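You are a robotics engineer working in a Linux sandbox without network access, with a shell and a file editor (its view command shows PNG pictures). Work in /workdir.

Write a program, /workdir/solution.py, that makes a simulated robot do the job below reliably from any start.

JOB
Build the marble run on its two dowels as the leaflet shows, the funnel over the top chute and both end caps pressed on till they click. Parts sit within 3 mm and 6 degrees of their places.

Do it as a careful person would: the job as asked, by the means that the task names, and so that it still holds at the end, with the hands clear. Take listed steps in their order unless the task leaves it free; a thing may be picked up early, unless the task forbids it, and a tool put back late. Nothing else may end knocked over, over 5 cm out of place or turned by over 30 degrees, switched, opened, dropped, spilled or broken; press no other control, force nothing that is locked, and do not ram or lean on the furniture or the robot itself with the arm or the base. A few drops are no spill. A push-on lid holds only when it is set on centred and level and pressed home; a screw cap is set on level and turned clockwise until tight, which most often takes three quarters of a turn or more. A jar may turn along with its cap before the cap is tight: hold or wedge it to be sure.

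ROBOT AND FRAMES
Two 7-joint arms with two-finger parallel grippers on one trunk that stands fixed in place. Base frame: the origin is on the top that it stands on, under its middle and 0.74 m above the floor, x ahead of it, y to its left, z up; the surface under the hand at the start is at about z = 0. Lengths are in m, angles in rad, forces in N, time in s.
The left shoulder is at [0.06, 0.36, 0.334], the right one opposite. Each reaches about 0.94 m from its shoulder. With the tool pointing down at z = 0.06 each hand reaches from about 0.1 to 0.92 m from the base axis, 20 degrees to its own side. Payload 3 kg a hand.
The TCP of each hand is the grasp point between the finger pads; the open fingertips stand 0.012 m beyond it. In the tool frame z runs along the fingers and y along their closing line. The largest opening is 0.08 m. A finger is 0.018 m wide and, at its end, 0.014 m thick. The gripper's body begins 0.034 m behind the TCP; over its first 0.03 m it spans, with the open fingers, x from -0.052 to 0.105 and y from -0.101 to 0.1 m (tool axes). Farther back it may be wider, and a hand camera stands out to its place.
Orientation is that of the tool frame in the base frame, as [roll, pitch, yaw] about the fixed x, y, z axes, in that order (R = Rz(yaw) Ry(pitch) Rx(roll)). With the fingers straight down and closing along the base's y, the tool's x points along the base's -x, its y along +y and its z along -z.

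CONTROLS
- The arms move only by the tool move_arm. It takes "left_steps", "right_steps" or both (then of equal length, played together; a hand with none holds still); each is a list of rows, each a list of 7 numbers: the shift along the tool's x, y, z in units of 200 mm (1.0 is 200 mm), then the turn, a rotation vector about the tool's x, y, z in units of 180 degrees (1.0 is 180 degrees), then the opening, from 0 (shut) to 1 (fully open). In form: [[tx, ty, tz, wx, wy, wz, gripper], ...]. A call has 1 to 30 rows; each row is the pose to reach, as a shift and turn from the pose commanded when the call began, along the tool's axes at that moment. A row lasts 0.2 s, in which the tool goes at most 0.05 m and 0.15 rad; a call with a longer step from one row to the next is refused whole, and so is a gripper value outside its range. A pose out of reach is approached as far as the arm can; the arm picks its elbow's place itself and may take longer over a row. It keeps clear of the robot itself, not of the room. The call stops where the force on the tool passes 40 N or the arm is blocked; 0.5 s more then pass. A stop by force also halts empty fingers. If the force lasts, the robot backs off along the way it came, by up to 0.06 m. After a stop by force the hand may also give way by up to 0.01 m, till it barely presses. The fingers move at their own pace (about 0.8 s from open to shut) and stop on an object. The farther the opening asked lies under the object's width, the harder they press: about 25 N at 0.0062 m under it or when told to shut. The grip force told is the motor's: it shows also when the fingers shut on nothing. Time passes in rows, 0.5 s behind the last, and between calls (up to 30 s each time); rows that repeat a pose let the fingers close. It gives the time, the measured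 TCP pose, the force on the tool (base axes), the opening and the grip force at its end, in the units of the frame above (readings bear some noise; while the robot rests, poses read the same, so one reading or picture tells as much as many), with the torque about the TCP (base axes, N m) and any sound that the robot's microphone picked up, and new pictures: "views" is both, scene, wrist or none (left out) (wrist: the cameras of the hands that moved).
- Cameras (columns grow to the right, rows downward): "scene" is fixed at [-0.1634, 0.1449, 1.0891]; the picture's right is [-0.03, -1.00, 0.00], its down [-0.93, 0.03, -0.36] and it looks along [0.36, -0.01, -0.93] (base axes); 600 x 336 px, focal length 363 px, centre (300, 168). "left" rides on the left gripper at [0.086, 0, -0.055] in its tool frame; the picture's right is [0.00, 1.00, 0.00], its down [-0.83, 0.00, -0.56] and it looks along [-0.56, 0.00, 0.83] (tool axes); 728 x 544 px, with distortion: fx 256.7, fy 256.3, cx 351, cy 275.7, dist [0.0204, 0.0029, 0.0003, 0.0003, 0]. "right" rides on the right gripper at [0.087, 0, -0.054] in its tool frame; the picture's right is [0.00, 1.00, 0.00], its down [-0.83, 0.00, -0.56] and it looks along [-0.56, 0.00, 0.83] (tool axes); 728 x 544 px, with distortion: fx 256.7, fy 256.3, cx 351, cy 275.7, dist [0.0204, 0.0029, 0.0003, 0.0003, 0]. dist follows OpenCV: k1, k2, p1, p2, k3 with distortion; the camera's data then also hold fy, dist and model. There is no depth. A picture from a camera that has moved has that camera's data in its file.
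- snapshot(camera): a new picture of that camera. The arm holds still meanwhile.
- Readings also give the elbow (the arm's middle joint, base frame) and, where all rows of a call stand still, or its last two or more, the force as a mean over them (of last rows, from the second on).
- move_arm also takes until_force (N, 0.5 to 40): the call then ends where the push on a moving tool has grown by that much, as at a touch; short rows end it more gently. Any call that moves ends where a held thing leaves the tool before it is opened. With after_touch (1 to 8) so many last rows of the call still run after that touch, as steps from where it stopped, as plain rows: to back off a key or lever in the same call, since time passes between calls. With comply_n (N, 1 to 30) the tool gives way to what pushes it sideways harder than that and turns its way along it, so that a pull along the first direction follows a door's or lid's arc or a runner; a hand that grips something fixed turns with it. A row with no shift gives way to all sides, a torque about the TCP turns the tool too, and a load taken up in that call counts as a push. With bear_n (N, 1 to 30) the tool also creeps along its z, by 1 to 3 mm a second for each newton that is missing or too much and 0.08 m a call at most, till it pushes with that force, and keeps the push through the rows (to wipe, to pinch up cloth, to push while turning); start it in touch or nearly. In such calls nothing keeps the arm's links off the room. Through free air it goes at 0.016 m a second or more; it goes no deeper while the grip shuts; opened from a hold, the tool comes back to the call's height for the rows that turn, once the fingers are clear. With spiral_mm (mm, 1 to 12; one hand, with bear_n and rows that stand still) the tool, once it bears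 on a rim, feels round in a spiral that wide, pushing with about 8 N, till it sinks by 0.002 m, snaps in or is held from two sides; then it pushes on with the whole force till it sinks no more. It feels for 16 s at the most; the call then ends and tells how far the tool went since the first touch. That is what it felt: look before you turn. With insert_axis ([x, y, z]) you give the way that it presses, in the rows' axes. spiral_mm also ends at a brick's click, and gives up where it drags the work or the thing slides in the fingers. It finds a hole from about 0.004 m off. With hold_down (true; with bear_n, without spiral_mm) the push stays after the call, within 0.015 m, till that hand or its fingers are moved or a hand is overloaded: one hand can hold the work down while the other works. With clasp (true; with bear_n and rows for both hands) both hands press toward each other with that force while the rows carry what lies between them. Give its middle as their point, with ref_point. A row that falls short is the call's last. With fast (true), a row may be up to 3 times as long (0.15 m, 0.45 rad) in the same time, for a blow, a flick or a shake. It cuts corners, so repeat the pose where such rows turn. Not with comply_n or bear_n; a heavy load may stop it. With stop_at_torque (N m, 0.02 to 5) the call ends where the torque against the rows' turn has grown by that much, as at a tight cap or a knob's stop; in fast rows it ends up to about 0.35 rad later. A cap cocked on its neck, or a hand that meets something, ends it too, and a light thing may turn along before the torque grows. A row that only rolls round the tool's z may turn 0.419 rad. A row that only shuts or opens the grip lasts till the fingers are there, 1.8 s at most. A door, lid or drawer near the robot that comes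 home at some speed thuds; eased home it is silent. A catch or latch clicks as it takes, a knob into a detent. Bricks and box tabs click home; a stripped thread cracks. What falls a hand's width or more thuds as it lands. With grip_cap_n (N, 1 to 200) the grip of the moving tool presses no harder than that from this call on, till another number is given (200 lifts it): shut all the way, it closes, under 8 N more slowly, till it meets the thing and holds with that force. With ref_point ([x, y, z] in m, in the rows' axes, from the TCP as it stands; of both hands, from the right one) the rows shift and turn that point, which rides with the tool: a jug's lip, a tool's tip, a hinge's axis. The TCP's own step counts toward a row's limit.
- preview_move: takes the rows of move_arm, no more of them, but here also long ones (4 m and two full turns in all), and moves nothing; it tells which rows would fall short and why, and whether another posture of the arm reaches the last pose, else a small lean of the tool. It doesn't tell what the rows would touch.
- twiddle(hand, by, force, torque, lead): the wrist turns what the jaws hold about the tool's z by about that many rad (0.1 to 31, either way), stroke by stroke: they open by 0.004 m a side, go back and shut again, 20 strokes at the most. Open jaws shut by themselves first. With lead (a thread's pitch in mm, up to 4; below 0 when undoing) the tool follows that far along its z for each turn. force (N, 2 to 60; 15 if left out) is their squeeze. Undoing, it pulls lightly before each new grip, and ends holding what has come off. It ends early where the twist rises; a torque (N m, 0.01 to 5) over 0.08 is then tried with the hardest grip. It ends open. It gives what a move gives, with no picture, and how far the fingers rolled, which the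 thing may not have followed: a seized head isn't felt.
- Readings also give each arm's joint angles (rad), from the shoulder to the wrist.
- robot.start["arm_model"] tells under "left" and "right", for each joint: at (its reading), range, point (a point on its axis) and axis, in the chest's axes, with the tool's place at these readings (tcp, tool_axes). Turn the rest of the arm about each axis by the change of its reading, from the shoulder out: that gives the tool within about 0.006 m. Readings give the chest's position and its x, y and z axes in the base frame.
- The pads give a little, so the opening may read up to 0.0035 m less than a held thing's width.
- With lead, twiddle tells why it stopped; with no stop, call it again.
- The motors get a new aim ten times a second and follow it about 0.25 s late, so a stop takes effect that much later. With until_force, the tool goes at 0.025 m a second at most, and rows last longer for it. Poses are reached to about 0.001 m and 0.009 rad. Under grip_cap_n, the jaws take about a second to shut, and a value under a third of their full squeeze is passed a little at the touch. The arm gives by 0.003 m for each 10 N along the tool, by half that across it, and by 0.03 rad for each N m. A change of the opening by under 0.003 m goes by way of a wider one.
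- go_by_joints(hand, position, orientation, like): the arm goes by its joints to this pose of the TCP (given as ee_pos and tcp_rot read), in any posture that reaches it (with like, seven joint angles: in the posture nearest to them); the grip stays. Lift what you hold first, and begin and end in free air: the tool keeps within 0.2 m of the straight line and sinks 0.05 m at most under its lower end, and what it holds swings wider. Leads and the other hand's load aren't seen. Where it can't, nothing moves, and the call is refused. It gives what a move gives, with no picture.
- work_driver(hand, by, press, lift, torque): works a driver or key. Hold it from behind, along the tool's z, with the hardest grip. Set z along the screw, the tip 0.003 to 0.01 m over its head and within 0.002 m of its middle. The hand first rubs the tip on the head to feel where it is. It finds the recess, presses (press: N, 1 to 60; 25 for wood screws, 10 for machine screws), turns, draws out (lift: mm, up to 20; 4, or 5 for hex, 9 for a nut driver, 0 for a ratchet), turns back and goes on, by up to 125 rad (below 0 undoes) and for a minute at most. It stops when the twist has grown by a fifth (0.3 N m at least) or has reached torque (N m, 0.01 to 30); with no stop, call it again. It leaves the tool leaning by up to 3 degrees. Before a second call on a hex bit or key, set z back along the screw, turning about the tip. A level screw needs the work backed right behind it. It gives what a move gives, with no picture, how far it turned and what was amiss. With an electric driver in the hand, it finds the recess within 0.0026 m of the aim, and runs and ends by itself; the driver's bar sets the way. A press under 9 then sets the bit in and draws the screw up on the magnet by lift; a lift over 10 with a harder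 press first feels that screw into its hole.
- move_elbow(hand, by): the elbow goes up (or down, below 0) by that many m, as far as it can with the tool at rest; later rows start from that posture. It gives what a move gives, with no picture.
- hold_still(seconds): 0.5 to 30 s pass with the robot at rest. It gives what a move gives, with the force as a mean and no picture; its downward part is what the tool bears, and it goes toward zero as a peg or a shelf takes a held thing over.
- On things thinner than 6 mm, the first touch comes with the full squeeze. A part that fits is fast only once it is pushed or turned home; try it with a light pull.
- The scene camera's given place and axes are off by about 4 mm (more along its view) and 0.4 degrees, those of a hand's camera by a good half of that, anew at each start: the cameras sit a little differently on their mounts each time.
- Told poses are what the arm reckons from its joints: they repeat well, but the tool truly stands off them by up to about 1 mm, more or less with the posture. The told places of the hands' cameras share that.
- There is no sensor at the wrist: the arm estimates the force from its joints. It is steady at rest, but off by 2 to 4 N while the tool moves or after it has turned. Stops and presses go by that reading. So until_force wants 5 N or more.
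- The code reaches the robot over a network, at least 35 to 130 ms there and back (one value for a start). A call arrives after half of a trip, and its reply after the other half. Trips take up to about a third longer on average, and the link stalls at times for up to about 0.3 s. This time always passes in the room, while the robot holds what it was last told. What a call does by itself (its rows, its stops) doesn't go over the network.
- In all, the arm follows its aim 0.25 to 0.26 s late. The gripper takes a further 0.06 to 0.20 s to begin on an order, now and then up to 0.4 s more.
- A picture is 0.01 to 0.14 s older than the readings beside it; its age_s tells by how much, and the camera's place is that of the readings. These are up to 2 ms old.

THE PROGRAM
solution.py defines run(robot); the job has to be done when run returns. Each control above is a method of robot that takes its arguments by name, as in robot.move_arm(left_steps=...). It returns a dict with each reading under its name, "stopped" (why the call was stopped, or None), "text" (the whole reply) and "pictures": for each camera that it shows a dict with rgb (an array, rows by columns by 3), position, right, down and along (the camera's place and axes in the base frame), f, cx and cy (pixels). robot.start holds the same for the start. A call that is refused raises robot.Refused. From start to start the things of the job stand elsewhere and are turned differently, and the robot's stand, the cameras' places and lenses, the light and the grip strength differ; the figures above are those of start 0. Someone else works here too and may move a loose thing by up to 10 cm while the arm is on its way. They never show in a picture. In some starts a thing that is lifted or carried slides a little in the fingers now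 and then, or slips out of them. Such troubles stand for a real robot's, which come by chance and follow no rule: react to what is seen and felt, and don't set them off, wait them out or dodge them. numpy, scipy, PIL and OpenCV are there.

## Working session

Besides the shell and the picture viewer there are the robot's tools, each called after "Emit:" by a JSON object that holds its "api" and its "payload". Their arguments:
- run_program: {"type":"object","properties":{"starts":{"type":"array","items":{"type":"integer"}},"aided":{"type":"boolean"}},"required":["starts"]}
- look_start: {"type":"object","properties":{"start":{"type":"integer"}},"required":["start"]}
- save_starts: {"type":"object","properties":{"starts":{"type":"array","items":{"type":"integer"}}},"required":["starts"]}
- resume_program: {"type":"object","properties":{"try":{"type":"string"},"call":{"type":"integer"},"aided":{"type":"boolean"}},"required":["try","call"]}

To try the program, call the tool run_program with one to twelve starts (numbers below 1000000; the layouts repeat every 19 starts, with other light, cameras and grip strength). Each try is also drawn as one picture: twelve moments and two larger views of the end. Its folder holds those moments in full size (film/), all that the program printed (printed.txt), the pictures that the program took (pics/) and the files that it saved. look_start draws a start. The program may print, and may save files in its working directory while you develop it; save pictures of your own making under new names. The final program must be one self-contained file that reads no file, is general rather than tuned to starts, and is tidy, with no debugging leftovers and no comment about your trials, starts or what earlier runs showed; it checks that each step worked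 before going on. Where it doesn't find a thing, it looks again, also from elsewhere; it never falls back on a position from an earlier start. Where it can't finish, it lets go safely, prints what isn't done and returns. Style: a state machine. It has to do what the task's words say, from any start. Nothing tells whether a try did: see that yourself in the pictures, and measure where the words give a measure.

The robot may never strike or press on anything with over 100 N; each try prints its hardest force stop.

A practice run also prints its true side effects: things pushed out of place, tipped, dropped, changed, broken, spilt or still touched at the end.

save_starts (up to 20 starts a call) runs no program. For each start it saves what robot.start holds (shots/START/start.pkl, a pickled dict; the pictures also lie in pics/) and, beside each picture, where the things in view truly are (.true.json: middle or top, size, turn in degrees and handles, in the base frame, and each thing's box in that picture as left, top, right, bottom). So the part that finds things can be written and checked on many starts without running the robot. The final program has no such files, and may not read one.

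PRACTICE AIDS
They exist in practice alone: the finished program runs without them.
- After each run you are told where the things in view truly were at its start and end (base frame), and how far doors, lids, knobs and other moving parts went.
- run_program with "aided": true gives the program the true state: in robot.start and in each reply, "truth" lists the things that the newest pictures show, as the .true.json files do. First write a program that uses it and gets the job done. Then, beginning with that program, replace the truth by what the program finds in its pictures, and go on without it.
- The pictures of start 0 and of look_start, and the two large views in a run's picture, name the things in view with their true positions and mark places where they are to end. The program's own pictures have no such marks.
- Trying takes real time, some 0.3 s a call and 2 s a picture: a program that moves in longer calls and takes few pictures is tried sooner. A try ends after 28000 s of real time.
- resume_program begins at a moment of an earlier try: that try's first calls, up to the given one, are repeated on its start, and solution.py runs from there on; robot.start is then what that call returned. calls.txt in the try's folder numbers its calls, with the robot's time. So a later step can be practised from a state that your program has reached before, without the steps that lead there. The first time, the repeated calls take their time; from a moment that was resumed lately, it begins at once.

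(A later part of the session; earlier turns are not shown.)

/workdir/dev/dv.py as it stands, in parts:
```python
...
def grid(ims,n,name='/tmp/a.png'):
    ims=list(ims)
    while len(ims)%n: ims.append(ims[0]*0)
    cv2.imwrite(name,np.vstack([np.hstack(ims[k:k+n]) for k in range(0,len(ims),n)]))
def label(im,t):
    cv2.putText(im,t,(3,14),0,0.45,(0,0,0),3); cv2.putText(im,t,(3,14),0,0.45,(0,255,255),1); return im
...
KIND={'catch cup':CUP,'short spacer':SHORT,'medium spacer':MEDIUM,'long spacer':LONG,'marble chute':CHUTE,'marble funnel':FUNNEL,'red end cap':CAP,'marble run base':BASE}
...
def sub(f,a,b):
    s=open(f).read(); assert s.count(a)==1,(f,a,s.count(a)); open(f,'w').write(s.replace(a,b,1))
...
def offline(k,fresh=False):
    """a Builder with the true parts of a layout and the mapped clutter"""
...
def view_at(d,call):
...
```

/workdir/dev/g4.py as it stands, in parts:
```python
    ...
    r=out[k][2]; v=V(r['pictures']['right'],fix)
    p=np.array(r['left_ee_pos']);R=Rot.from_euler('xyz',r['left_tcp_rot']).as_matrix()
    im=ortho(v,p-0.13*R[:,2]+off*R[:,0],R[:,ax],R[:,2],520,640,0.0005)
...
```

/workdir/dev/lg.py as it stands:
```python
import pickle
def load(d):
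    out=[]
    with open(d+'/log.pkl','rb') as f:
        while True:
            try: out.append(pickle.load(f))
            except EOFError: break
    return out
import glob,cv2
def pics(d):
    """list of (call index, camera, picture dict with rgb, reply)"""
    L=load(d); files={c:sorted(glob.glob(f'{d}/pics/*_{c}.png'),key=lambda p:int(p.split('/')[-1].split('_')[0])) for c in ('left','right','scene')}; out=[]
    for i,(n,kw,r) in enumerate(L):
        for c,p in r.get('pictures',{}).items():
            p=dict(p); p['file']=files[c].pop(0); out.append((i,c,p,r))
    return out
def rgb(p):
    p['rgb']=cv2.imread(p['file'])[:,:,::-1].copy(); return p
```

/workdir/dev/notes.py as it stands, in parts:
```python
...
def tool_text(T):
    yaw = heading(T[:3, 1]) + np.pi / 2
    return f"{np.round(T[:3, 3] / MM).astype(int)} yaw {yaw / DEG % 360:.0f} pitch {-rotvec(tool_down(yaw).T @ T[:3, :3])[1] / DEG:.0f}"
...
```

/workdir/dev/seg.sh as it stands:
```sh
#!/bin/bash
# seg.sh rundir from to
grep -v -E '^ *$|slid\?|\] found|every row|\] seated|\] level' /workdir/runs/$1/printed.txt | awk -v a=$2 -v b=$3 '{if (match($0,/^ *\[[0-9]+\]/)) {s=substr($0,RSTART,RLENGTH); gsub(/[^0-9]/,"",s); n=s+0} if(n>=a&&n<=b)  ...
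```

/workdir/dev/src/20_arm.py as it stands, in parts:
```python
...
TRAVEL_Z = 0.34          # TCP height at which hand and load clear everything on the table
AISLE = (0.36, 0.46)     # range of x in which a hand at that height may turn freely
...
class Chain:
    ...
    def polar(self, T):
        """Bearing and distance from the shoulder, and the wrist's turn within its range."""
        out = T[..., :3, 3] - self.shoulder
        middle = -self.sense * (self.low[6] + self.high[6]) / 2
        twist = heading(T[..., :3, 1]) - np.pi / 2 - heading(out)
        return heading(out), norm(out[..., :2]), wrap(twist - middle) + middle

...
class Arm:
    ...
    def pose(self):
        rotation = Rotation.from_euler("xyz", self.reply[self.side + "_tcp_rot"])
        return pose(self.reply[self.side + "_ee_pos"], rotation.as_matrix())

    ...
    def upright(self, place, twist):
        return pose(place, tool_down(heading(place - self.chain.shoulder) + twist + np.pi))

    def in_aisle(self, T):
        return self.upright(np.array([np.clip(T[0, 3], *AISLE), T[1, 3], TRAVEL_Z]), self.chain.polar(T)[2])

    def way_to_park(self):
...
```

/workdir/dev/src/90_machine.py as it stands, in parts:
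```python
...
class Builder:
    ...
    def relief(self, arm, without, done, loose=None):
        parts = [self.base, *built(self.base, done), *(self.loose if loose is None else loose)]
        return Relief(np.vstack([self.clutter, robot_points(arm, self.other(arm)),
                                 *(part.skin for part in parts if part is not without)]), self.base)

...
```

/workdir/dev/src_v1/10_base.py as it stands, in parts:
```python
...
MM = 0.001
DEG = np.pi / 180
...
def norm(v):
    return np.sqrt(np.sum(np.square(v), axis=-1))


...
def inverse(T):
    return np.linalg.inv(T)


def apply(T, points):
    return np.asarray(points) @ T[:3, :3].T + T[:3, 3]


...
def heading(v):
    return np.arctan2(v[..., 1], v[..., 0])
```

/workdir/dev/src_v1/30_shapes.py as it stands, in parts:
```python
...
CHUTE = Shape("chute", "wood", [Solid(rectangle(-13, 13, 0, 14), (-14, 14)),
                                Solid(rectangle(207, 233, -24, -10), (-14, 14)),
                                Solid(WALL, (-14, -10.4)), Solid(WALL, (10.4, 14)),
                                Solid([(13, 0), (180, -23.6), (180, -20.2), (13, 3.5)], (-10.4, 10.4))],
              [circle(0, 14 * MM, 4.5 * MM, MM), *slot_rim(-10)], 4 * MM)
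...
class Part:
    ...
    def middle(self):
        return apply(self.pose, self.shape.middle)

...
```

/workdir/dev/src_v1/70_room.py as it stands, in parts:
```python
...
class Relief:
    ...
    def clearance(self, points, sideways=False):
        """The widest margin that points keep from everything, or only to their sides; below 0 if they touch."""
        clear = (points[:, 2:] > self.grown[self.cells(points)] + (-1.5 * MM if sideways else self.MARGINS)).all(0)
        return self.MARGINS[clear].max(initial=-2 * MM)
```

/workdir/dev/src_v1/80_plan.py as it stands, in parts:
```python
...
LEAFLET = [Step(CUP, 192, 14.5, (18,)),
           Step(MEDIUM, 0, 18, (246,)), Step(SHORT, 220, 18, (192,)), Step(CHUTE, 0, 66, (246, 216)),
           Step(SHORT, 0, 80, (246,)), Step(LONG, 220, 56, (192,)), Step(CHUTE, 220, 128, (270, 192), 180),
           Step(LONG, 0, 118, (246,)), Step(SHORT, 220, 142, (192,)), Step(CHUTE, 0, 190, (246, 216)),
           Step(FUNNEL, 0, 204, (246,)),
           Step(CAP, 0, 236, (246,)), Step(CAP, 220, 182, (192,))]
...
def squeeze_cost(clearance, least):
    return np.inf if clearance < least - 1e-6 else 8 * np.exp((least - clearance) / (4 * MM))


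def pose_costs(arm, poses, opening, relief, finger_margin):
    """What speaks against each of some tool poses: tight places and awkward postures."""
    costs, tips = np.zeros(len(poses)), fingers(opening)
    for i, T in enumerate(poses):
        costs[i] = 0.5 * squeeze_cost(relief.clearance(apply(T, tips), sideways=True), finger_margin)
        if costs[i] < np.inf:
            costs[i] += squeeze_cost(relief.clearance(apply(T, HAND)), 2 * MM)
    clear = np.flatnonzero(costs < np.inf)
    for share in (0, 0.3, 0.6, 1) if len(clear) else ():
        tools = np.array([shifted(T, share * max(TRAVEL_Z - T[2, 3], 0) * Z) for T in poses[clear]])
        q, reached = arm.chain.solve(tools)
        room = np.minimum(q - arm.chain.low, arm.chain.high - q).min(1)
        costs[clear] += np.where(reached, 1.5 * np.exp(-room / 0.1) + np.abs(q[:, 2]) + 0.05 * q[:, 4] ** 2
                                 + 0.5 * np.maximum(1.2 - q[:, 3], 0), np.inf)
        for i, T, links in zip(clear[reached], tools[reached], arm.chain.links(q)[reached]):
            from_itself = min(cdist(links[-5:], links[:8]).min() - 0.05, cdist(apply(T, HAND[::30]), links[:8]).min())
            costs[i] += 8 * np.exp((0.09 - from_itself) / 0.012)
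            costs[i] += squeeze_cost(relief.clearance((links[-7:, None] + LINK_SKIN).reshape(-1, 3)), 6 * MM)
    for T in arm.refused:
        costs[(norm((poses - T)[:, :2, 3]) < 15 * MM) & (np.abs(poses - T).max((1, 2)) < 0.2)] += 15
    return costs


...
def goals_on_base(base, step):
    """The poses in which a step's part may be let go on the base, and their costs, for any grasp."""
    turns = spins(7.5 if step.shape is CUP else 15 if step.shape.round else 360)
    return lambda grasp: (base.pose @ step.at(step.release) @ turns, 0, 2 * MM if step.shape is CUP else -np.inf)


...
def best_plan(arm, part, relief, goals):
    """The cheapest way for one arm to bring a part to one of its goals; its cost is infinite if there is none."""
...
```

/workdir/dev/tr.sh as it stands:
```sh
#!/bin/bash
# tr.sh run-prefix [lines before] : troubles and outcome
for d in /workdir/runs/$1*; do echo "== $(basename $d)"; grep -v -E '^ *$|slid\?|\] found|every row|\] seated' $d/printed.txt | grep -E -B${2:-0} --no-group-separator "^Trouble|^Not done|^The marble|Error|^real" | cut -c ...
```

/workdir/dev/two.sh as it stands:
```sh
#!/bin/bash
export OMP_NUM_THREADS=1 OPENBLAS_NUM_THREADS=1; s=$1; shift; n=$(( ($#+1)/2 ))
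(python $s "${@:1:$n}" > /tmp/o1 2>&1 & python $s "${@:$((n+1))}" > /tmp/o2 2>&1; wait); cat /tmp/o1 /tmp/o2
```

View /tmp/a.png

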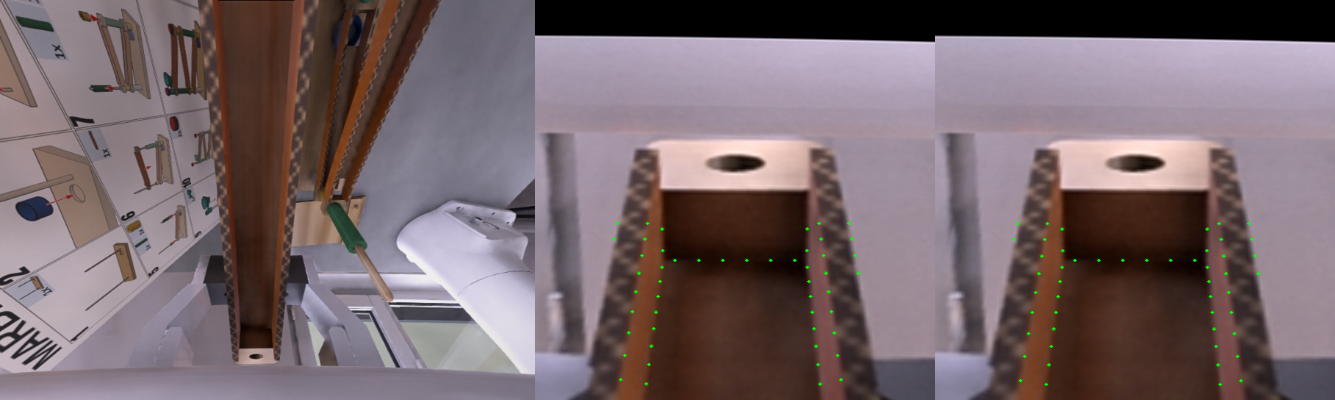

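```bash
cd /workdir/dev; W=190 ./seg.sh 017_start46 24 62 | grep -v TOUCH; W=190 ./tr.sh 017_start44 7 | grep -v -E "TOUCH|level|stopped in" | head -12
```

```text
[24] STEP 0  left cup cost 8.4 pick [178 129  16] yaw 110 pitch -21 grasp [-2  0 18] yaw 0 pitch -21 to [365 -37  31] yaw 307 pitch -21
[31] close cup [177.  130.8   7. ] [  0.1  -0.2 110. ] sc 0.49 <err [-0.  -0.2 -2. ] y-32 t0> [-0.5  0.3  0.1]
[33] at pick [-0.2 -0.4 -0. ] 38.00
[34] grip 29.00 [-0.2  1.9  0.1]
[38] in hand cup [366.2 -39.1  50.3] [  0.2   0.1 -52.5] sc 0.66 <err [0.2 0.9 0.3] y166 t0> [0.3 0.2 2.6] [ 0.  0. -0.] 29.00
[38] base base [365.4  46.  123.8] [ -0.1  -0.1 -90. ] sc 0.66 <err [0.4 1.  0.8] y-90 t0> [-1.5  2.7  2.2]
[43] entry 2.50 [ 0.2 -0.3  2.5] [ 1.2 -0.8  4.8]
Trouble: the cup did not go on
[47] in hand cup [365.1 -35.9  50. ] [  0.2   0.1 -52.5] sc 0.67 <err [0.1 1.1 0. ] y166 t0> [ 0.   0.  -0.2] [0. 0. 0.] 29.00
[47] base base [365.4  46.  123.5] [ -0.1  -0.1 -90. ] sc 0.70 <err [0.4 1.  0.5] y-90 t0> [ 0.   0.  -0.7]
[52] entry 2.88 [ 0.1 -0.1  0. ] [ 0.6  0.2 -0.5]
Trouble: the cup did not go on
[56] in hand cup [365.9 -32.6  38.1] [  1.2  16.6 -52.1] sc 0.46 <err [-3.1  7.4 -8.9] y160 t4> [ -6.2   1.5 -10.9] [ 0.9 16.5  0. ] 29.30
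Trouble: the cup has slid too far in the fingers
[62] set down cup [243.   43.2   8.3] [  0.9   0.5 110.1] sc 0.61 <err [-0.   0.2 -0.7] y-12 t0>
== 017_start44
[263] grip 18.30 [-0.4  0.6  1.5]
[267] in hand funnel [364.3 123.3 293.5] [  1.4  -7.5 -87.6] sc 0.32 <err [-4.7 -2.7  5.5] y-79 t4> [ 4.2 -1.1  1.8] [ 1.6 -7.6  2.2] 18.30
[267] base base [365.3  45.2 123.6] [  0.   -0.1 -89.9] sc 0.84 <err [0.3 0.2 0.6] y-90 t0> [ 0.5 -0.5 -0.1]
[272] entry 9.15 [ 0.5 -0.4  0. ] [ 0.1 -0.1  0.7]
Trouble: the funnel did not go on
[276] in hand funnel [366.5 125.2 286.4] [  0.1   1.6 -87.4] sc 0.37 <err [-3.5 -1.8  3.4] y-82 t7> [-1.4  0.3 -0.4] [0.2 1.6 2.3] 18.30
[276] base base [365.4  44.7 123.3] [ -0.    0.  -89.8] sc 0.86 <err [ 0.4 -0.3  0.3] y-90 t0> [ 0.  -0.6 -0.2]
[281] entry 8.77 [-0.  -0.3  0. ] [-0.4 -0.2  0.5]
Trouble: the funnel did not go on
[340] press -6 [0.1 0.2 5.8] [ 1.3 -2.4  0.8]
[341] press -4 [-0.   0.3  3.9] [ 0.2 -2.   1.2]
```

```bash
cd /workdir/dev; cat >> dv.py <<'EOF'
def track(d,name,a,b):
    L=lg.load(f'{_here}/../runs/{d}')
    for i in range(a,b+1):
        n,kw,r=L[i]
        s='left' if 'left_steps' in kw else 'right'
        if n!='move_arm': continue
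        T=pose(r[s+'_ee_pos'],Rotation.from_euler('xyz',r[s+'_tcp_rot']).as_matrix()); c=[t for t in r.get('truth') or [] if name in t['name']]
        t=min(c,key=lambda t:norm(t['centre']-T[:3,3])) if c else None
        print(i,r['time_s'],np.round(T[:3,3]*1000,1),r[s+'_force'],'w',r[s+'_gripper_width'],r[s+'_gripper_force'],t and (np.round(np.array(t['centre'])*1000).tolist(),t['yaw'],t['tilt'],np.round(apply(inverse(T),t['centre'])*1000,1).tolist()),r.get('heard',''))
EOF
python - <<'EOF'
from dv import *
track('017_start46','cup',34,56); track('017_start44','funnel',262,267);track('017_start44','funnel',276,276);track('017_start44','funnel',285,285)
ims=[label(cv2.resize(v.rgb[60:500,130:570,::-1],(330,330)),str(v.call)) for v in view_at('017_start46',[38,47,56])+view_at('017_start44',[260,267,276,285])]
grid(ims,4)
EOF
```

```text
34 137.9 [177.5 128.4  16.1] [-0.2, 1.9, 0.1] w 0.029 34.4 ([177.0, 131.0, 9.0], -31.0, 0, [-0.2, 0.4, 7.6]) 
35 139.2 [177.6 129.5  46.4] [-0.8, 0.3, -1.3] w 0.029 33.3 ([177.0, 132.0, 40.0], -31.0, 0, [0.0, 0.3, 6.9]) 
36 145.8 [361.6  73.3 340.1] [-0.8, 1.8, -0.8] w 0.029 33.8 ([362.0, 73.0, 333.0], -68.0, 21, [-0.2, 0.5, 7.1]) 
37 152.3 [364.5 -30.5 340.2] [1.0, 1.9, -0.7] w 0.029 34.1 ([365.0, -31.0, 333.0], 176.0, 22, [0.7, 0.0, 7.2]) 
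38 157.3 [364.4 -37.1  56.8] [-0.2, 1.6, 0.3] w 0.029 34.3 ([366.0, -40.0, 50.0], 166.0, 0, [0.6, 0.5, 7.5]) 
39 158.3 [363.4 -34.3  56.5] [-0.8, 0.7, -0.4] w 0.029 33.5 ([365.0, -37.0, 50.0], 166.0, 0, [0.6, 0.4, 7.2]) 
40 159.1 [363.5 -34.9  45. ] [0.6, 1.4, -0.1] w 0.029 33.9 ([365.0, -38.0, 38.0], 166.0, 0, [0.6, 0.7, 7.7]) 
41 160.6 [363.4 -34.5  38.7] [-0.4, 0.2, -0.4] w 0.029 34.3 ([365.0, -37.0, 32.0], 166.0, 0, [0.3, 0.3, 7.3]) 
42 162.4 [363.6 -34.4  32.6] [0.2, 1.0, -0.7] w 0.029 34.2 ([365.0, -37.0, 26.0], 166.0, 0, [0.3, 0.5, 7.2]) 
43 163.8 [363.7 -34.5  32.5] [1.2, -0.8, 4.8] w 0.029 34.6 ([365.0, -37.0, 26.0], 166.0, 0, [0.2, 0.5, 7.1]) 
44 164.9 [363.7 -34.5  32.5] [1.2, -0.4, 4.8] w 0.029 34.1 ([365.0, -37.0, 26.0], 166.0, 0, [0.2, 0.5, 7.1]) 
45 171.5 [363.  -34.  330.5] [-0.4, 0.6, 0.5] w 0.029 33.6 ([365.0, -37.0, 324.0], 166.0, 0, [1.0, 0.3, 7.4]) 
46 172.2 [362.7 -34.3 339.9] [0.4, 1.2, -0.1] w 0.029 33.8 ([364.0, -37.0, 333.0], 166.0, 0, [0.2, 0.6, 7.5]) 
47 175.2 [363.3 -33.9  56.7] [-0.4, -0.4, 1.4] w 0.029 33.4 ([365.0, -37.0, 50.0], 166.0, 0, [0.8, 0.6, 7.5]) 
48 176.2 [363.3 -33.8  56.7] [-0.1, -0.5, 1.4] w 0.029 33.7 ([365.0, -37.0, 50.0], 166.0, 0, [0.9, 0.6, 7.5]) 
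49 177.0 [363.4 -34.   44.8] [0.7, 0.3, 0.0] w 0.029 34.5 ([365.0, -37.0, 38.0], 166.0, 0, [0.7, 0.6, 7.6]) 
50 178.5 [363.6 -34.2  38.5] [-0.5, 0.6, 1.3] w 0.029 34.2 ([365.0, -37.0, 32.0], 166.0, 0, [0.5, 0.6, 7.2]) 
51 180.5 [363.5 -34.1  32.7] [-1.2, 0.2, -0.1] w 0.029 33.6 ([365.0, -37.0, 26.0], 166.0, 0, [0.6, 0.6, 7.4]) 
52 181.7 [363.6 -34.2  32.7] [0.6, 0.2, -0.5] w 0.029 34.2 ([365.0, -37.0, 26.0], 166.0, 0, [0.4, 0.6, 7.4]) 
53 182.8 [363.7 -34.2  32.7] [1.0, 0.7, -0.7] w 0.029 34.3 ([365.0, -37.0, 26.0], 166.0, 0, [0.4, 0.7, 7.3]) 
54 189.4 [363.  -35.  330.2] [1.7, -0.9, -0.4] w 0.029 34.1 ([365.0, -37.0, 324.0], 166.0, 0, [0.4, -0.4, 6.8]) 
55 190.1 [362.7 -34.8 339.5] [0.5, -0.4, -1.6] w 0.029 34.1 ([365.0, -37.0, 333.0], 166.0, 0, [0.6, -0.5, 7.2]) 
56 193.1 [365.2 -34.4  56.1] [0.6, -0.7, -0.9] w 0.0293 33.9 ([369.0, -40.0, 47.0], 160.0, 4, [3.0, 0.4, 10.9]) 
262 747.3 [ 233.7 -128.8   27.4] [-0.3, 0.5, 1.0] w 0.0281 0.1 ([227.0, -102.0, 16.0], 101.0, 19, [26.9, -10.8, 7.1]) 
263 748.6 [ 233.6 -128.8   27.4] [-0.4, 0.6, 1.5] w 0.0183 21.6 ([225.0, -102.0, 16.0], 106.0, 17, [26.7, -12.7, 6.9]) 
264 750.0 [ 233.5 -129.    57.5] [-1.1, 1.4, -0.4] w 0.0183 22.0 ([225.0, -102.0, 46.0], 106.0, 17, [26.9, -12.6, 7.0]) 
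265 756.7 [368.2  42.1 341. ] [-3.4, -0.1, 0.4] w 0.0183 22.4 ([340.0, 34.0, 334.0], -165.0, 9, [26.9, -11.8, 7.0]) 
266 762.5 [375.2 213.9 320.6] [-6.1, 2.8, 2.9] w 0.0183 21.5 ([381.0, 185.0, 318.0], -79.0, 4, [26.2, -11.5, 7.3]) 
267 764.3 [363.1 155.3 290.5] [-6.1, 2.9, 1.7] w 0.0183 22.0 ([369.0, 126.0, 288.0], -79.0, 4, [26.6, -11.7, 7.3]) 
276 778.0 [365.1 156.4 288.9] [-0.3, -0.2, -0.1] w 0.0183 21.7 ([370.0, 127.0, 283.0], -82.0, 7, [27.0, -12.1, 6.8]) 
285 791.4 [366.4 155.2 288.3] [0.3, 0.2, 1.0] w 0.0183 22.0 ([370.0, 126.0, 283.0], -84.0, 5, [26.5, -11.9, 7.0]) 
```

View /tmp/a.png

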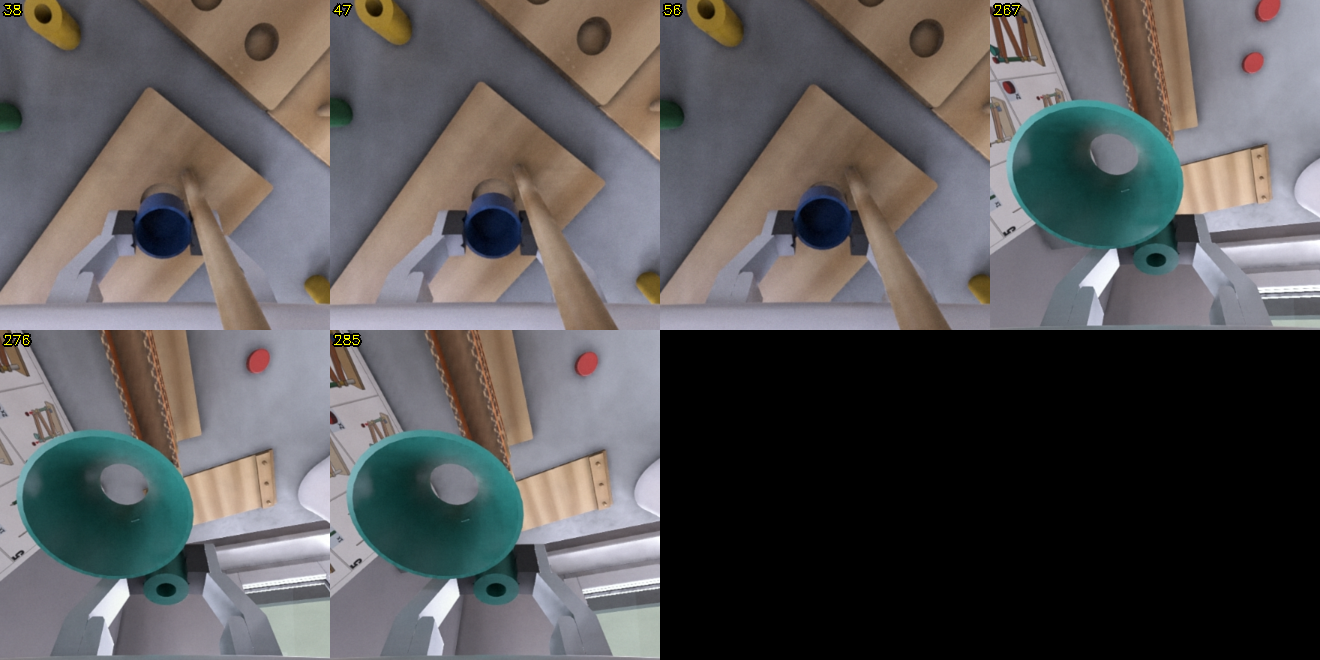

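```bash
cd /workdir/dev; cat > t17.py <<'EOF'
# slides, losses and moved things, from the aided logs
from dv import *
import sys
for d in sorted(glob.glob('../runs/'+sys.argv[1]+'*')):
    L=lg.load(d); last=None; prev=None
    for i,(n,kw,r) in enumerate(L):
        if 'truth' not in r or 'left_ee_pos' not in r: continue
        s='left' if 'left_steps' in kw or kw.get('hand')=='left' else 'right'
        T=pose(r[s+'_ee_pos'],Rotation.from_euler('xyz',r[s+'_tcp_rot']).as_matrix()); tr=[t for t in r['truth'] if 'centre' in t]
        c=[t for t in tr if t['name'] in KIND and 'base' not in t['name']]
        hold=n=='move_arm' and kw[s+'_steps'][-1][6]==0 and c and r[s+'_gripper_width']>.003
        if hold:
            t=min([t for t in c if not last or t['name']==last[0]] or c,key=lambda t:norm(t['centre']-(apply(T,last[1]) if last else T[:3,3]))); rel=apply(inverse(T),t['centre'])
            if last and norm(rel-last[1])>.002: print(d[-7:],i,'slide',t['name'],(rel-last[1])/MM,'tilt',t['tilt'],r.get('heard',''))
            last=(t['name'],rel)
        else: last=None
        if 'left the tool' in r['text']: print(d[-7:],i,'LOST',tool_text(T))
        if prev:
            for t in tr:
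                old=[o for o in prev if o['name']==t['name']]; new=[o for o in tr if o['name']==t['name']]
                if len(old)==len(new) and min(norm(np.subtract(o['centre'],t['centre'])) for o in old)>.006 and norm(t['centre']-T[:3,3])>.06:
                    o=max(old,key=lambda o:min(norm(np.subtract(o['centre'],u['centre'])) for u in new))
                    if norm(np.subtract(o['centre'],t['centre'])[:2])>.006: print(d[-7:],i,'moved',t['name'],o['centre'],t['centre'],o['yaw'],t['yaw'],t['tilt'],'hand',tool_text(T))
        prev=tr
EOF
python t17.py 017 | head -40;  W=190 ./tr.sh 017_start42 5 | head -6; W=190 ./tr.sh 017_start45 5 | head -12; W=200 ./seg.sh 017_start46 344 440 | grep -v TOUCH; grep -E "^\[(37|39|41)[0-9]\] found" ../runs/017_start46/printed.txt | grep cap
```

```text
start42 245 slide marble funnel [0.86 1.96 0.83] tilt 2 
start42 291 moved red end cap [0.152, -0.04, 0.007] [0.244, -0.069, 0.007] -68.0 -62.0 0 hand [151 -40  44] yaw 310 pitch 21
start45 75 moved short spacer [0.185, -0.001, 0.012] [0.522, -0.254, 0.012] 53.0 105.0 0 hand [ 521 -254  100] yaw 220 pitch -7
start45 201 moved short spacer [0.468, -0.062, 0.012] [0.365, -0.064, 0.03] 69.0 142.0 0 hand [279 188 340] yaw 180 pitch -25
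start45 274 moved short spacer [0.468, -0.062, 0.012] [0.365, 0.155, 0.092] 69.0 45.0 0 hand [231 -19 340] yaw 180 pitch -20
start46 56 slide catch cup [2.42 0.9  3.73] tilt 4 
start46 299 slide marble funnel [-0.08  2.75 -0.08] tilt 3 
start46 357 LOST [426 -81 340] yaw 166 pitch -7
start46 357 moved red end cap [0.463, 0.127, 0.036] [0.434, 0.015, 0.007] -6.0 -168.0 180 hand [426 -81 340] yaw 166 pitch -7
== 017_start42
[279] press 6 [-0.6  0.7  0.3] [-1.7 -4.2 11. ]
[281] STEP 12  left end cap cost 1.2 pick [152 -41  16] yaw 310 pitch 21 grasp [ 0  0 16] yaw 0 pitch 21 to [365 -66 199] yaw 330 pitch 21
[290] close end cap [150.8 -39.3   5.3] [ -0.3  -0.5 -50. ] sc 0.76 <err [-1.2  0.7 -1.7] y-68 t0> [-0.9  1.2 -0.9]
[292] at pick [-0.4 -0.2  0.2] 35.70
[293] grip 0.00 [ 0.8 -0.4  0.1]
== 017_start45
  [189] move_arm head pan, tilt: [0.209, 1.098]
[189] at pick [ 0.2 -0.7  0.6] 28.30
  [190] move_arm head pan, tilt: [0.209, 1.098]
[190] grip 14.60 [-1.8 -1.5  3.2]
  [191] move_arm head pan, tilt: [0.209, 1.098]
Trouble: the fingers missed the long spacer
  [221] move_arm head pan, tilt: [0.209, 1.098]
[221] close long spacer [ 134.3 -201.3    8.4] [-90.4  70.  -87.5] sc 0.73 <err [-0.7  0.7 -0.6] y-87 t90> [-0.2  0.8 -0.2]
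  [222] move_arm head pan, tilt: [0.209, 1.098]
  [223] move_arm head pan, tilt: [0.209, 1.098] | stopped in row 7 (left hand): the force on the tool changed by as much as was asked; the commanded pose now lies on the row's line, as far a
  [224] move_arm head pan, tilt: [0.209, 1.098] | stopped in row 2 (left hand): the force on the tool changed by as much as was asked; the commanded pose now lies on the row's line, as far a
[352] close end cap [463.4 126.9   3.4] [  -0.    0. -170.] sc 0.68 <err [ 0.4 -0.1 -3.6] y-6 t0> [ 0.2  1.1 -0.2]
[354] at pick [-0.2  0.2  0.4] 36.20
[355] grip 26.70 [-0.1  0.2  1. ]
  [357] move_arm heard: thud | stopped in row 21 (left hand): the held thing left the tool
Trouble: stopped in row 21 (left hand): the held thing left the tool
[378] STEP 12  right end cap cost 6.3 pick [ 347 -516   26] yaw 183 pitch -23 grasp [11 -4 14] yaw 360 pitch 60 to [371 -75 198] yaw 316 pitch 60
[382] close end cap [ 340.4 -514.7   15.3] [ -53.5  -65.1 -123.8] sc 0.68 <err [ -93.6 -529.7    8.3] y-168 t180> [-0.3  1.4  1. ]
Trouble: the fingers met something on their way round the end cap
[406] STEP 12  right end cap cost 6.6 pick [ 347 -508   26] yaw 178 pitch 0 grasp [ 9 -3 13] yaw 0 pitch 90 to [367 -76 195] yaw 285 pitch 90
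[413] close end cap [ 347.6 -516.1   13.4] [ -64.6  -67.8 -121.2] sc 0.16 <err [ -86.4 -531.1    6.4] y-168 t180> [ 7.3 -8.5 -2.8]
Trouble: the end cap is not where it was seen
  [424] move_arm right hand out of reach, approached as far as the arm can: row 24 (row 24: joint 1, 2 at its end (1 is at the shoulder); short by 0.024 m and 0.07 rad)
Trouble: the right hand fell short of its pose
  [436] move_arm right hand out of reach, approached as far as the arm can: row 24 (row 24: joint 1, 2 at its end (1 is at the shoulder); short by 0.023 m and 0.07 rad)
Trouble: the right hand fell short of its pose
Not done: end cap
real 1472 cpu 106
[378] found end cap [ 340.7 -516.2   14.3] [ 4.  84.   4.4] sc 0.37 <err [ -93.3 -531.2    7.3] y-168 t180>
```

```bash
cd /workdir/dev; cat > st.py <<'EOF'
import re,glob,sys,numpy as np
from collections import defaultdict
np.set_printoptions(precision=2,suppress=True)
S=defaultdict(list)
for d in sorted(glob.glob('../runs/'+sys.argv[1]+'*')):
    for l in open(d+'/printed.txt'):
        m=re.match(r'\[(\d+)\] (found|close|in hand|base|level|verify|set down) ([a-z ]+) \[.*? sc (\S+)(?: <err \[(.*?)\])?',l)
        if m: S[m[2],m[3].split()[-1]].append([float(m[4]),*map(float,(m[5] or '0 0 0').split())])
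for k,v in sorted(S.items()):
    v=np.array(v); g=np.abs(v[:,1:]).max(1)<8; w=v[g]
    print(f'{k[0]:8s} {k[1]:7s} n{len(w):3d} sc {np.percentile(w[:,0],[0,10,50])} err mean {w[:,1:].mean(0)} max {np.abs(w[:,1:]).max(0)} off:{np.sort(v[~g,0])[-5:]}')
EOF
python st.py 017; grep -h -B1 -A1 "heard: snap" ../runs/017*/printed.txt | grep -v -e "^--" -e heard| cut -c1-80
```

```text
base     base    n 97 sc [0.3  0.57 0.67] err mean [0.12 0.14 0.72] max [2.3 3.3 2.1] off:[]
close    cap     n 10 sc [0.62 0.67 0.71] err mean [ 0.09  0.22 -1.76] max [1.2 1.  3.6] off:[0.16 0.68]
close    chute   n 24 sc [0.54 0.56 0.64] err mean [-0.11 -0.27 -0.26] max [1.5 1.4 1.5] off:[]
close    cup     n 12 sc [0.49 0.55 0.61] err mean [ 0.04  0.07 -0.35] max [1. 1. 2.] off:[]
close    funnel  n  4 sc [0.62 0.63 0.67] err mean [-0.15  0.1  -0.23] max [1.6 0.4 0.7] off:[]
close    spacer  n 48 sc [0.6  0.66 0.78] err mean [-0.19  0.2  -0.08] max [1.7 2.3 1.6] off:[]
found    base    n 66 sc [0.12 0.39 0.59] err mean [-0.04  0.08  0.04] max [2.1 1.5 0.5] off:[]
found    cap     n 47 sc [0.49 0.64 0.74] err mean [-0.06 -0.14 -1.05] max [3.  2.7 3.7] off:[0.36 0.37]
found    chute   n 61 sc [0.43 0.5  0.58] err mean [-0.08 -0.05  0.21] max [1.3 1.9 4.4] off:[]
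found    cup     n 11 sc [0.42 0.54 0.61] err mean [ 0.18 -0.39 -0.33] max [2.5 1.9 2.1] off:[]
found    funnel  n 23 sc [0.49 0.52 0.58] err mean [ 0.   -0.24 -0.87] max [1.9 2.7 2.6] off:[]
found    spacer  n106 sc [0.42 0.59 0.69] err mean [ 0.1  -0.11  0.05] max [2.6 3.  2.5] off:[]
in hand  cap     n  7 sc [0.65 0.66 0.73] err mean [ 0.77  0.43 -0.77] max [1.9 1.9 1.3] off:[]
in hand  chute   n 85 sc [0.53 0.59 0.65] err mean [ 0.03 -0.24  0.3 ] max [1.8 3.8 1.9] off:[]
in hand  cup     n 12 sc [0.66 0.66 0.68] err mean [-0.04  0.51  0.19] max [0.9 1.3 0.8] off:[0.46]
in hand  funnel  n  7 sc [0.32 0.35 0.53] err mean [-0.91 -0.73  1.73] max [4.7 2.7 5.5] off:[]
in hand  spacer  n 42 sc [0.58 0.69 0.77] err mean [-0.08  0.06  0.29] max [1.3 1.3 1.5] off:[]
level    base    n 97 sc [0. 0. 0.] err mean [0.12 0.14 0.72] max [1.6 3.4 1.9] off:[]
set down cap     n  1 sc [0.71 0.71 0.71] err mean [ 0.4  0.9 -0.8] max [0.4 0.9 0.8] off:[]
set down cup     n  2 sc [0.61 0.63 0.69] err mean [ 0.05  0.   -0.35] max [0.1 0.2 0.7] off:[]
set down spacer  n  1 sc [0.83 0.83 0.83] err mean [-0.3  0.5  0.6] max [0.3 0.5 0.6] off:[]
verify   cap     n  7 sc [0.56 0.57 0.66] err mean [ 0.37  0.06 -0.91] max [0.8 1.2 1.8] off:[]
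verify   chute   n 17 sc [0.48 0.54 0.59] err mean [ 0.07 -0.04 -0.49] max [1.2 1.3 1.1] off:[]
verify   cup     n 10 sc [0.73 0.75 0.8 ] err mean [0.09 0.21 0.18] max [0.9 1.3 0.7] off:[]
verify   funnel  n  4 sc [0.5  0.51 0.57] err mean [ 0.08 -0.6   0.17] max [0.6 1.2 1.3] off:[]
verify   spacer  n 42 sc [0.45 0.54 0.65] err mean [-0.08  0.    0.58] max [1.3 1.4 2.1] off:[]
[278] press 4 [-0.4  0.7  1.2] [-1.8 -3.3  9.1]
[279] press 6 [-0.6  0.7  0.3] [-1.7 -4.2 11. ]
[342] press 2 [ 0.1 -1.   0.8] [-0.7  2.   4.8]
[343] press 4 [ 0.1 -0.8 -0.2] [-0.8  3.6  6.8]
[291] press 2 [0.5 1.2 1.8] [-0.9 -0.1  7. ]
[292] press 4 [0.3 1.  0.9] [-1.5  0.4  9.1]
[324] press 4 [ 0.2 -0.4  1.1] [-0.7  0.3 10.2]
[325] press 6 [ 0.2 -0.1  0. ] [-3.8  5.1 13.8]
[319] press 2 [0.2 0.6 2. ] [-2.3 -1.4  6.1]
[320] press 4 [0.  0.5 1.2] [-2.5  1.3  6.1]
[344] press 2 [0.4 0.7 1. ] [-1.6 -3.4  8.6]
[345] press 4 [-0.1  0.6 -0. ] [-2.9 -4.1 10.6]
[340] press 4 [0.5 0.5 1.6] [ 0.4 -0.3 10.1]
[341] press 6 [0.3 0.3 0.6] [-1.4 -2.9 12.1]
```

```bash
cd /workdir/dev; python - <<'EOF'
from dv import sub
f='src/20_arm.py'
sub(f,'''        return self.upright(np.array([np.clip(T[0, 3], *AISLE), T[1, 3], TRAVEL_Z]), self.chain.polar(T)[2])
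''','''        y = np.clip(T[1, 3], self.chain.shoulder[1] - 0.62, self.chain.shoulder[1] + 0.62)
        return self.upright(np.array([np.clip(T[0, 3], *AISLE), y, TRAVEL_Z]), self.chain.polar(T)[2])
''')
f='src/80_plan.py'
sub(f,'''    for i, T in enumerate(poses):
        costs[i] = 0.5 * squeeze_cost(relief.clearance(apply(T, tips), sideways=True), finger_margin)
''','''    wrist = -arm.chain.sense * arm.chain.polar(poses)[2]
    costs[np.minimum(wrist - arm.chain.low[6], arm.chain.high[6] - wrist) < 0.08] = np.inf
    for i, T in enumerate(poses):
        if costs[i] < np.inf:
            costs[i] += 0.5 * squeeze_cost(relief.clearance(apply(T, tips), sideways=True), finger_margin)
''')
sub(f,'''        room = np.minimum(q - arm.chain.low, arm.chain.high - q).min(1)
        costs[clear] += np.where(reached, 1.5 * np.exp(-room / 0.1)''','''        room = np.minimum(q - arm.chain.low, arm.chain.high - q)
        reached &= room[:, 6] > 0.08
        costs[clear] += np.where(reached, 1.5 * np.exp(-room.min(1) / 0.1)''')
sub(f,'''        costs[(norm((poses - T)[:, :2, 3]) < 15 * MM) & (np.abs(poses - T).max((1, 2)) < 0.2)] += 15
    return costs
''','''        costs[(norm((poses - T)[:, :2, 3]) < 15 * MM) & (np.abs(poses - T).max((1, 2)) < 0.2)] += 15
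    return np.where(costs < 60, costs, np.inf)
''')
EOF
rm -f cache/clutter[0-9].pkl; cat > t18.py <<'EOF'
# chute costs: each chute x each step x arm
from dv import *
import sys
for k in map(int,sys.argv[1:]):
    b=offline(k); o=f'{k:2d} base {np.round(b.base.middle[:2]/MM)}'
    for p in sorted([p for p in b.loose if p.shape is CHUTE],key=lambda p:p.middle[1]):
        o+=f' | {p.middle[0]/MM:.0f},{p.middle[1]/MM:.0f} y{heading(p.pose[:3,0])/DEG:.0f}:'
        for n in (3,6,9):
            o+=' '+'/'.join(f"{best_plan(a,p,b.relief(a,p,n),goals_on_base(b.base,LEAFLET[n])).cost:.0f}".replace('inf','-') for a in b.arms)
    print(o,flush=True)
EOF
time ./two.sh t18.py $(seq 0 10) $(seq 12 18)
```

```text
 0 base [365.  95.] | 375,287 y-173: -/- 18/- -/- | 369,335 y-173: 14/- 10/10 17/- | 412,471 y-12: 2/- -/- 2/-
 1 base [365.  45.] | 380,224 y-180: -/- -/- -/- | 380,272 y-180: 17/- 9/- -/- | 446,381 y3: -/- 15/- -/-
 2 base [365.  45.] | 371,258 y-164: -/- 9/- -/- | 358,304 y-164: 14/8 7/5 14/6 | 306,385 y-6: 26/- -/- 25/-
 3 base [365. 345.] | 252,523 y-179: -/- -/- -/- | 251,571 y-179: -/- -/- -/- | 182,674 y-161: 17/- 15/- 15/-
 4 base [365.  45.] | 185,194 y85: -/6 -/2 -/5 | 370,296 y-168: 14/9 8/8 13/6 | 361,343 y-168: 14/11 7/6 14/9
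 5 base [365.  -5.] | 365,187 y-180: 19/- 17/- -/- | 365,235 y-180: 10/15 6/7 10/7 | 397,377 y-180: 5/- 2/- 4/-
 6 base [365.  45.] | 315,278 y-174: 19/9 9/6 19/9 | 310,325 y-174: -/8 8/15 -/6 | 276,426 y-8: -/- -/- -/-
 7 base [365.  45.] | 331,256 y-174: -/- -/9 -/- | 326,304 y-174: 18/8 7/6 18/6 | 321,352 y-174: -/9 8/13 -/8
 8 base [365.  45.] | 345,223 y179: 16/- -/8 15/- | 346,271 y179: 17/- -/9 24/- | 338,400 y8: 4/- -/- 3/-
 9 base [315.  95.] | 297,276 y177: -/- -/21 -/- | 300,324 y177: -/- -/- -/- | 306,433 y173: -/- -/- -/-
10 base [365.  45.] | 371,230 y-177: -/- 12/- -/- | 369,278 y-177: 16/- 10/14 18/- | 379,402 y163: -/- 12/- -/-
12 base [365.  45.] | 371,235 y-177: -/- 12/- -/- | 368,283 y-177: 13/19 9/10 16/14 | 366,331 y-177: 14/9 6/5 14/8
13 base [365.  45.] | 350,269 y-164: -/- 11/- -/- | 337,315 y-164: 16/8 10/5 16/6 | 323,361 y-164: -/- 8/- -/-
14 base [365.  -5.] | 316,202 y168: 14/13 14/5 14/11 | 325,249 y168: -/8 7/5 -/6 | 335,296 y168: -/8 7/7 -/6
15 base [365.  45.] | 297,275 y175: -/8 7/6 -/6 | 302,322 y175: -/8 8/- -/6 | 306,370 y175: -/- 8/- -/-
16 base [365. 245.] | 257,466 y-174: -/- -/- -/- | 252,514 y-174: -/- -/- -/- | 260,613 y-3: 14/- 15/- 13/-
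17 base [365.  45.] | 333,268 y-176: -/- -/- -/- | 329,316 y-176: -/17 20/- -/17 | 326,364 y-176: -/- -/- -/-
18 base [365.  45.] | 192,162 y89: -/6 3/1 -/5 | 375,316 y-170: 9/4 1/1 9/4 | 283,401 y168: -/- -/- -/-
real	1m54.490s
user	2m54.628s
sys	0m5.161s
```

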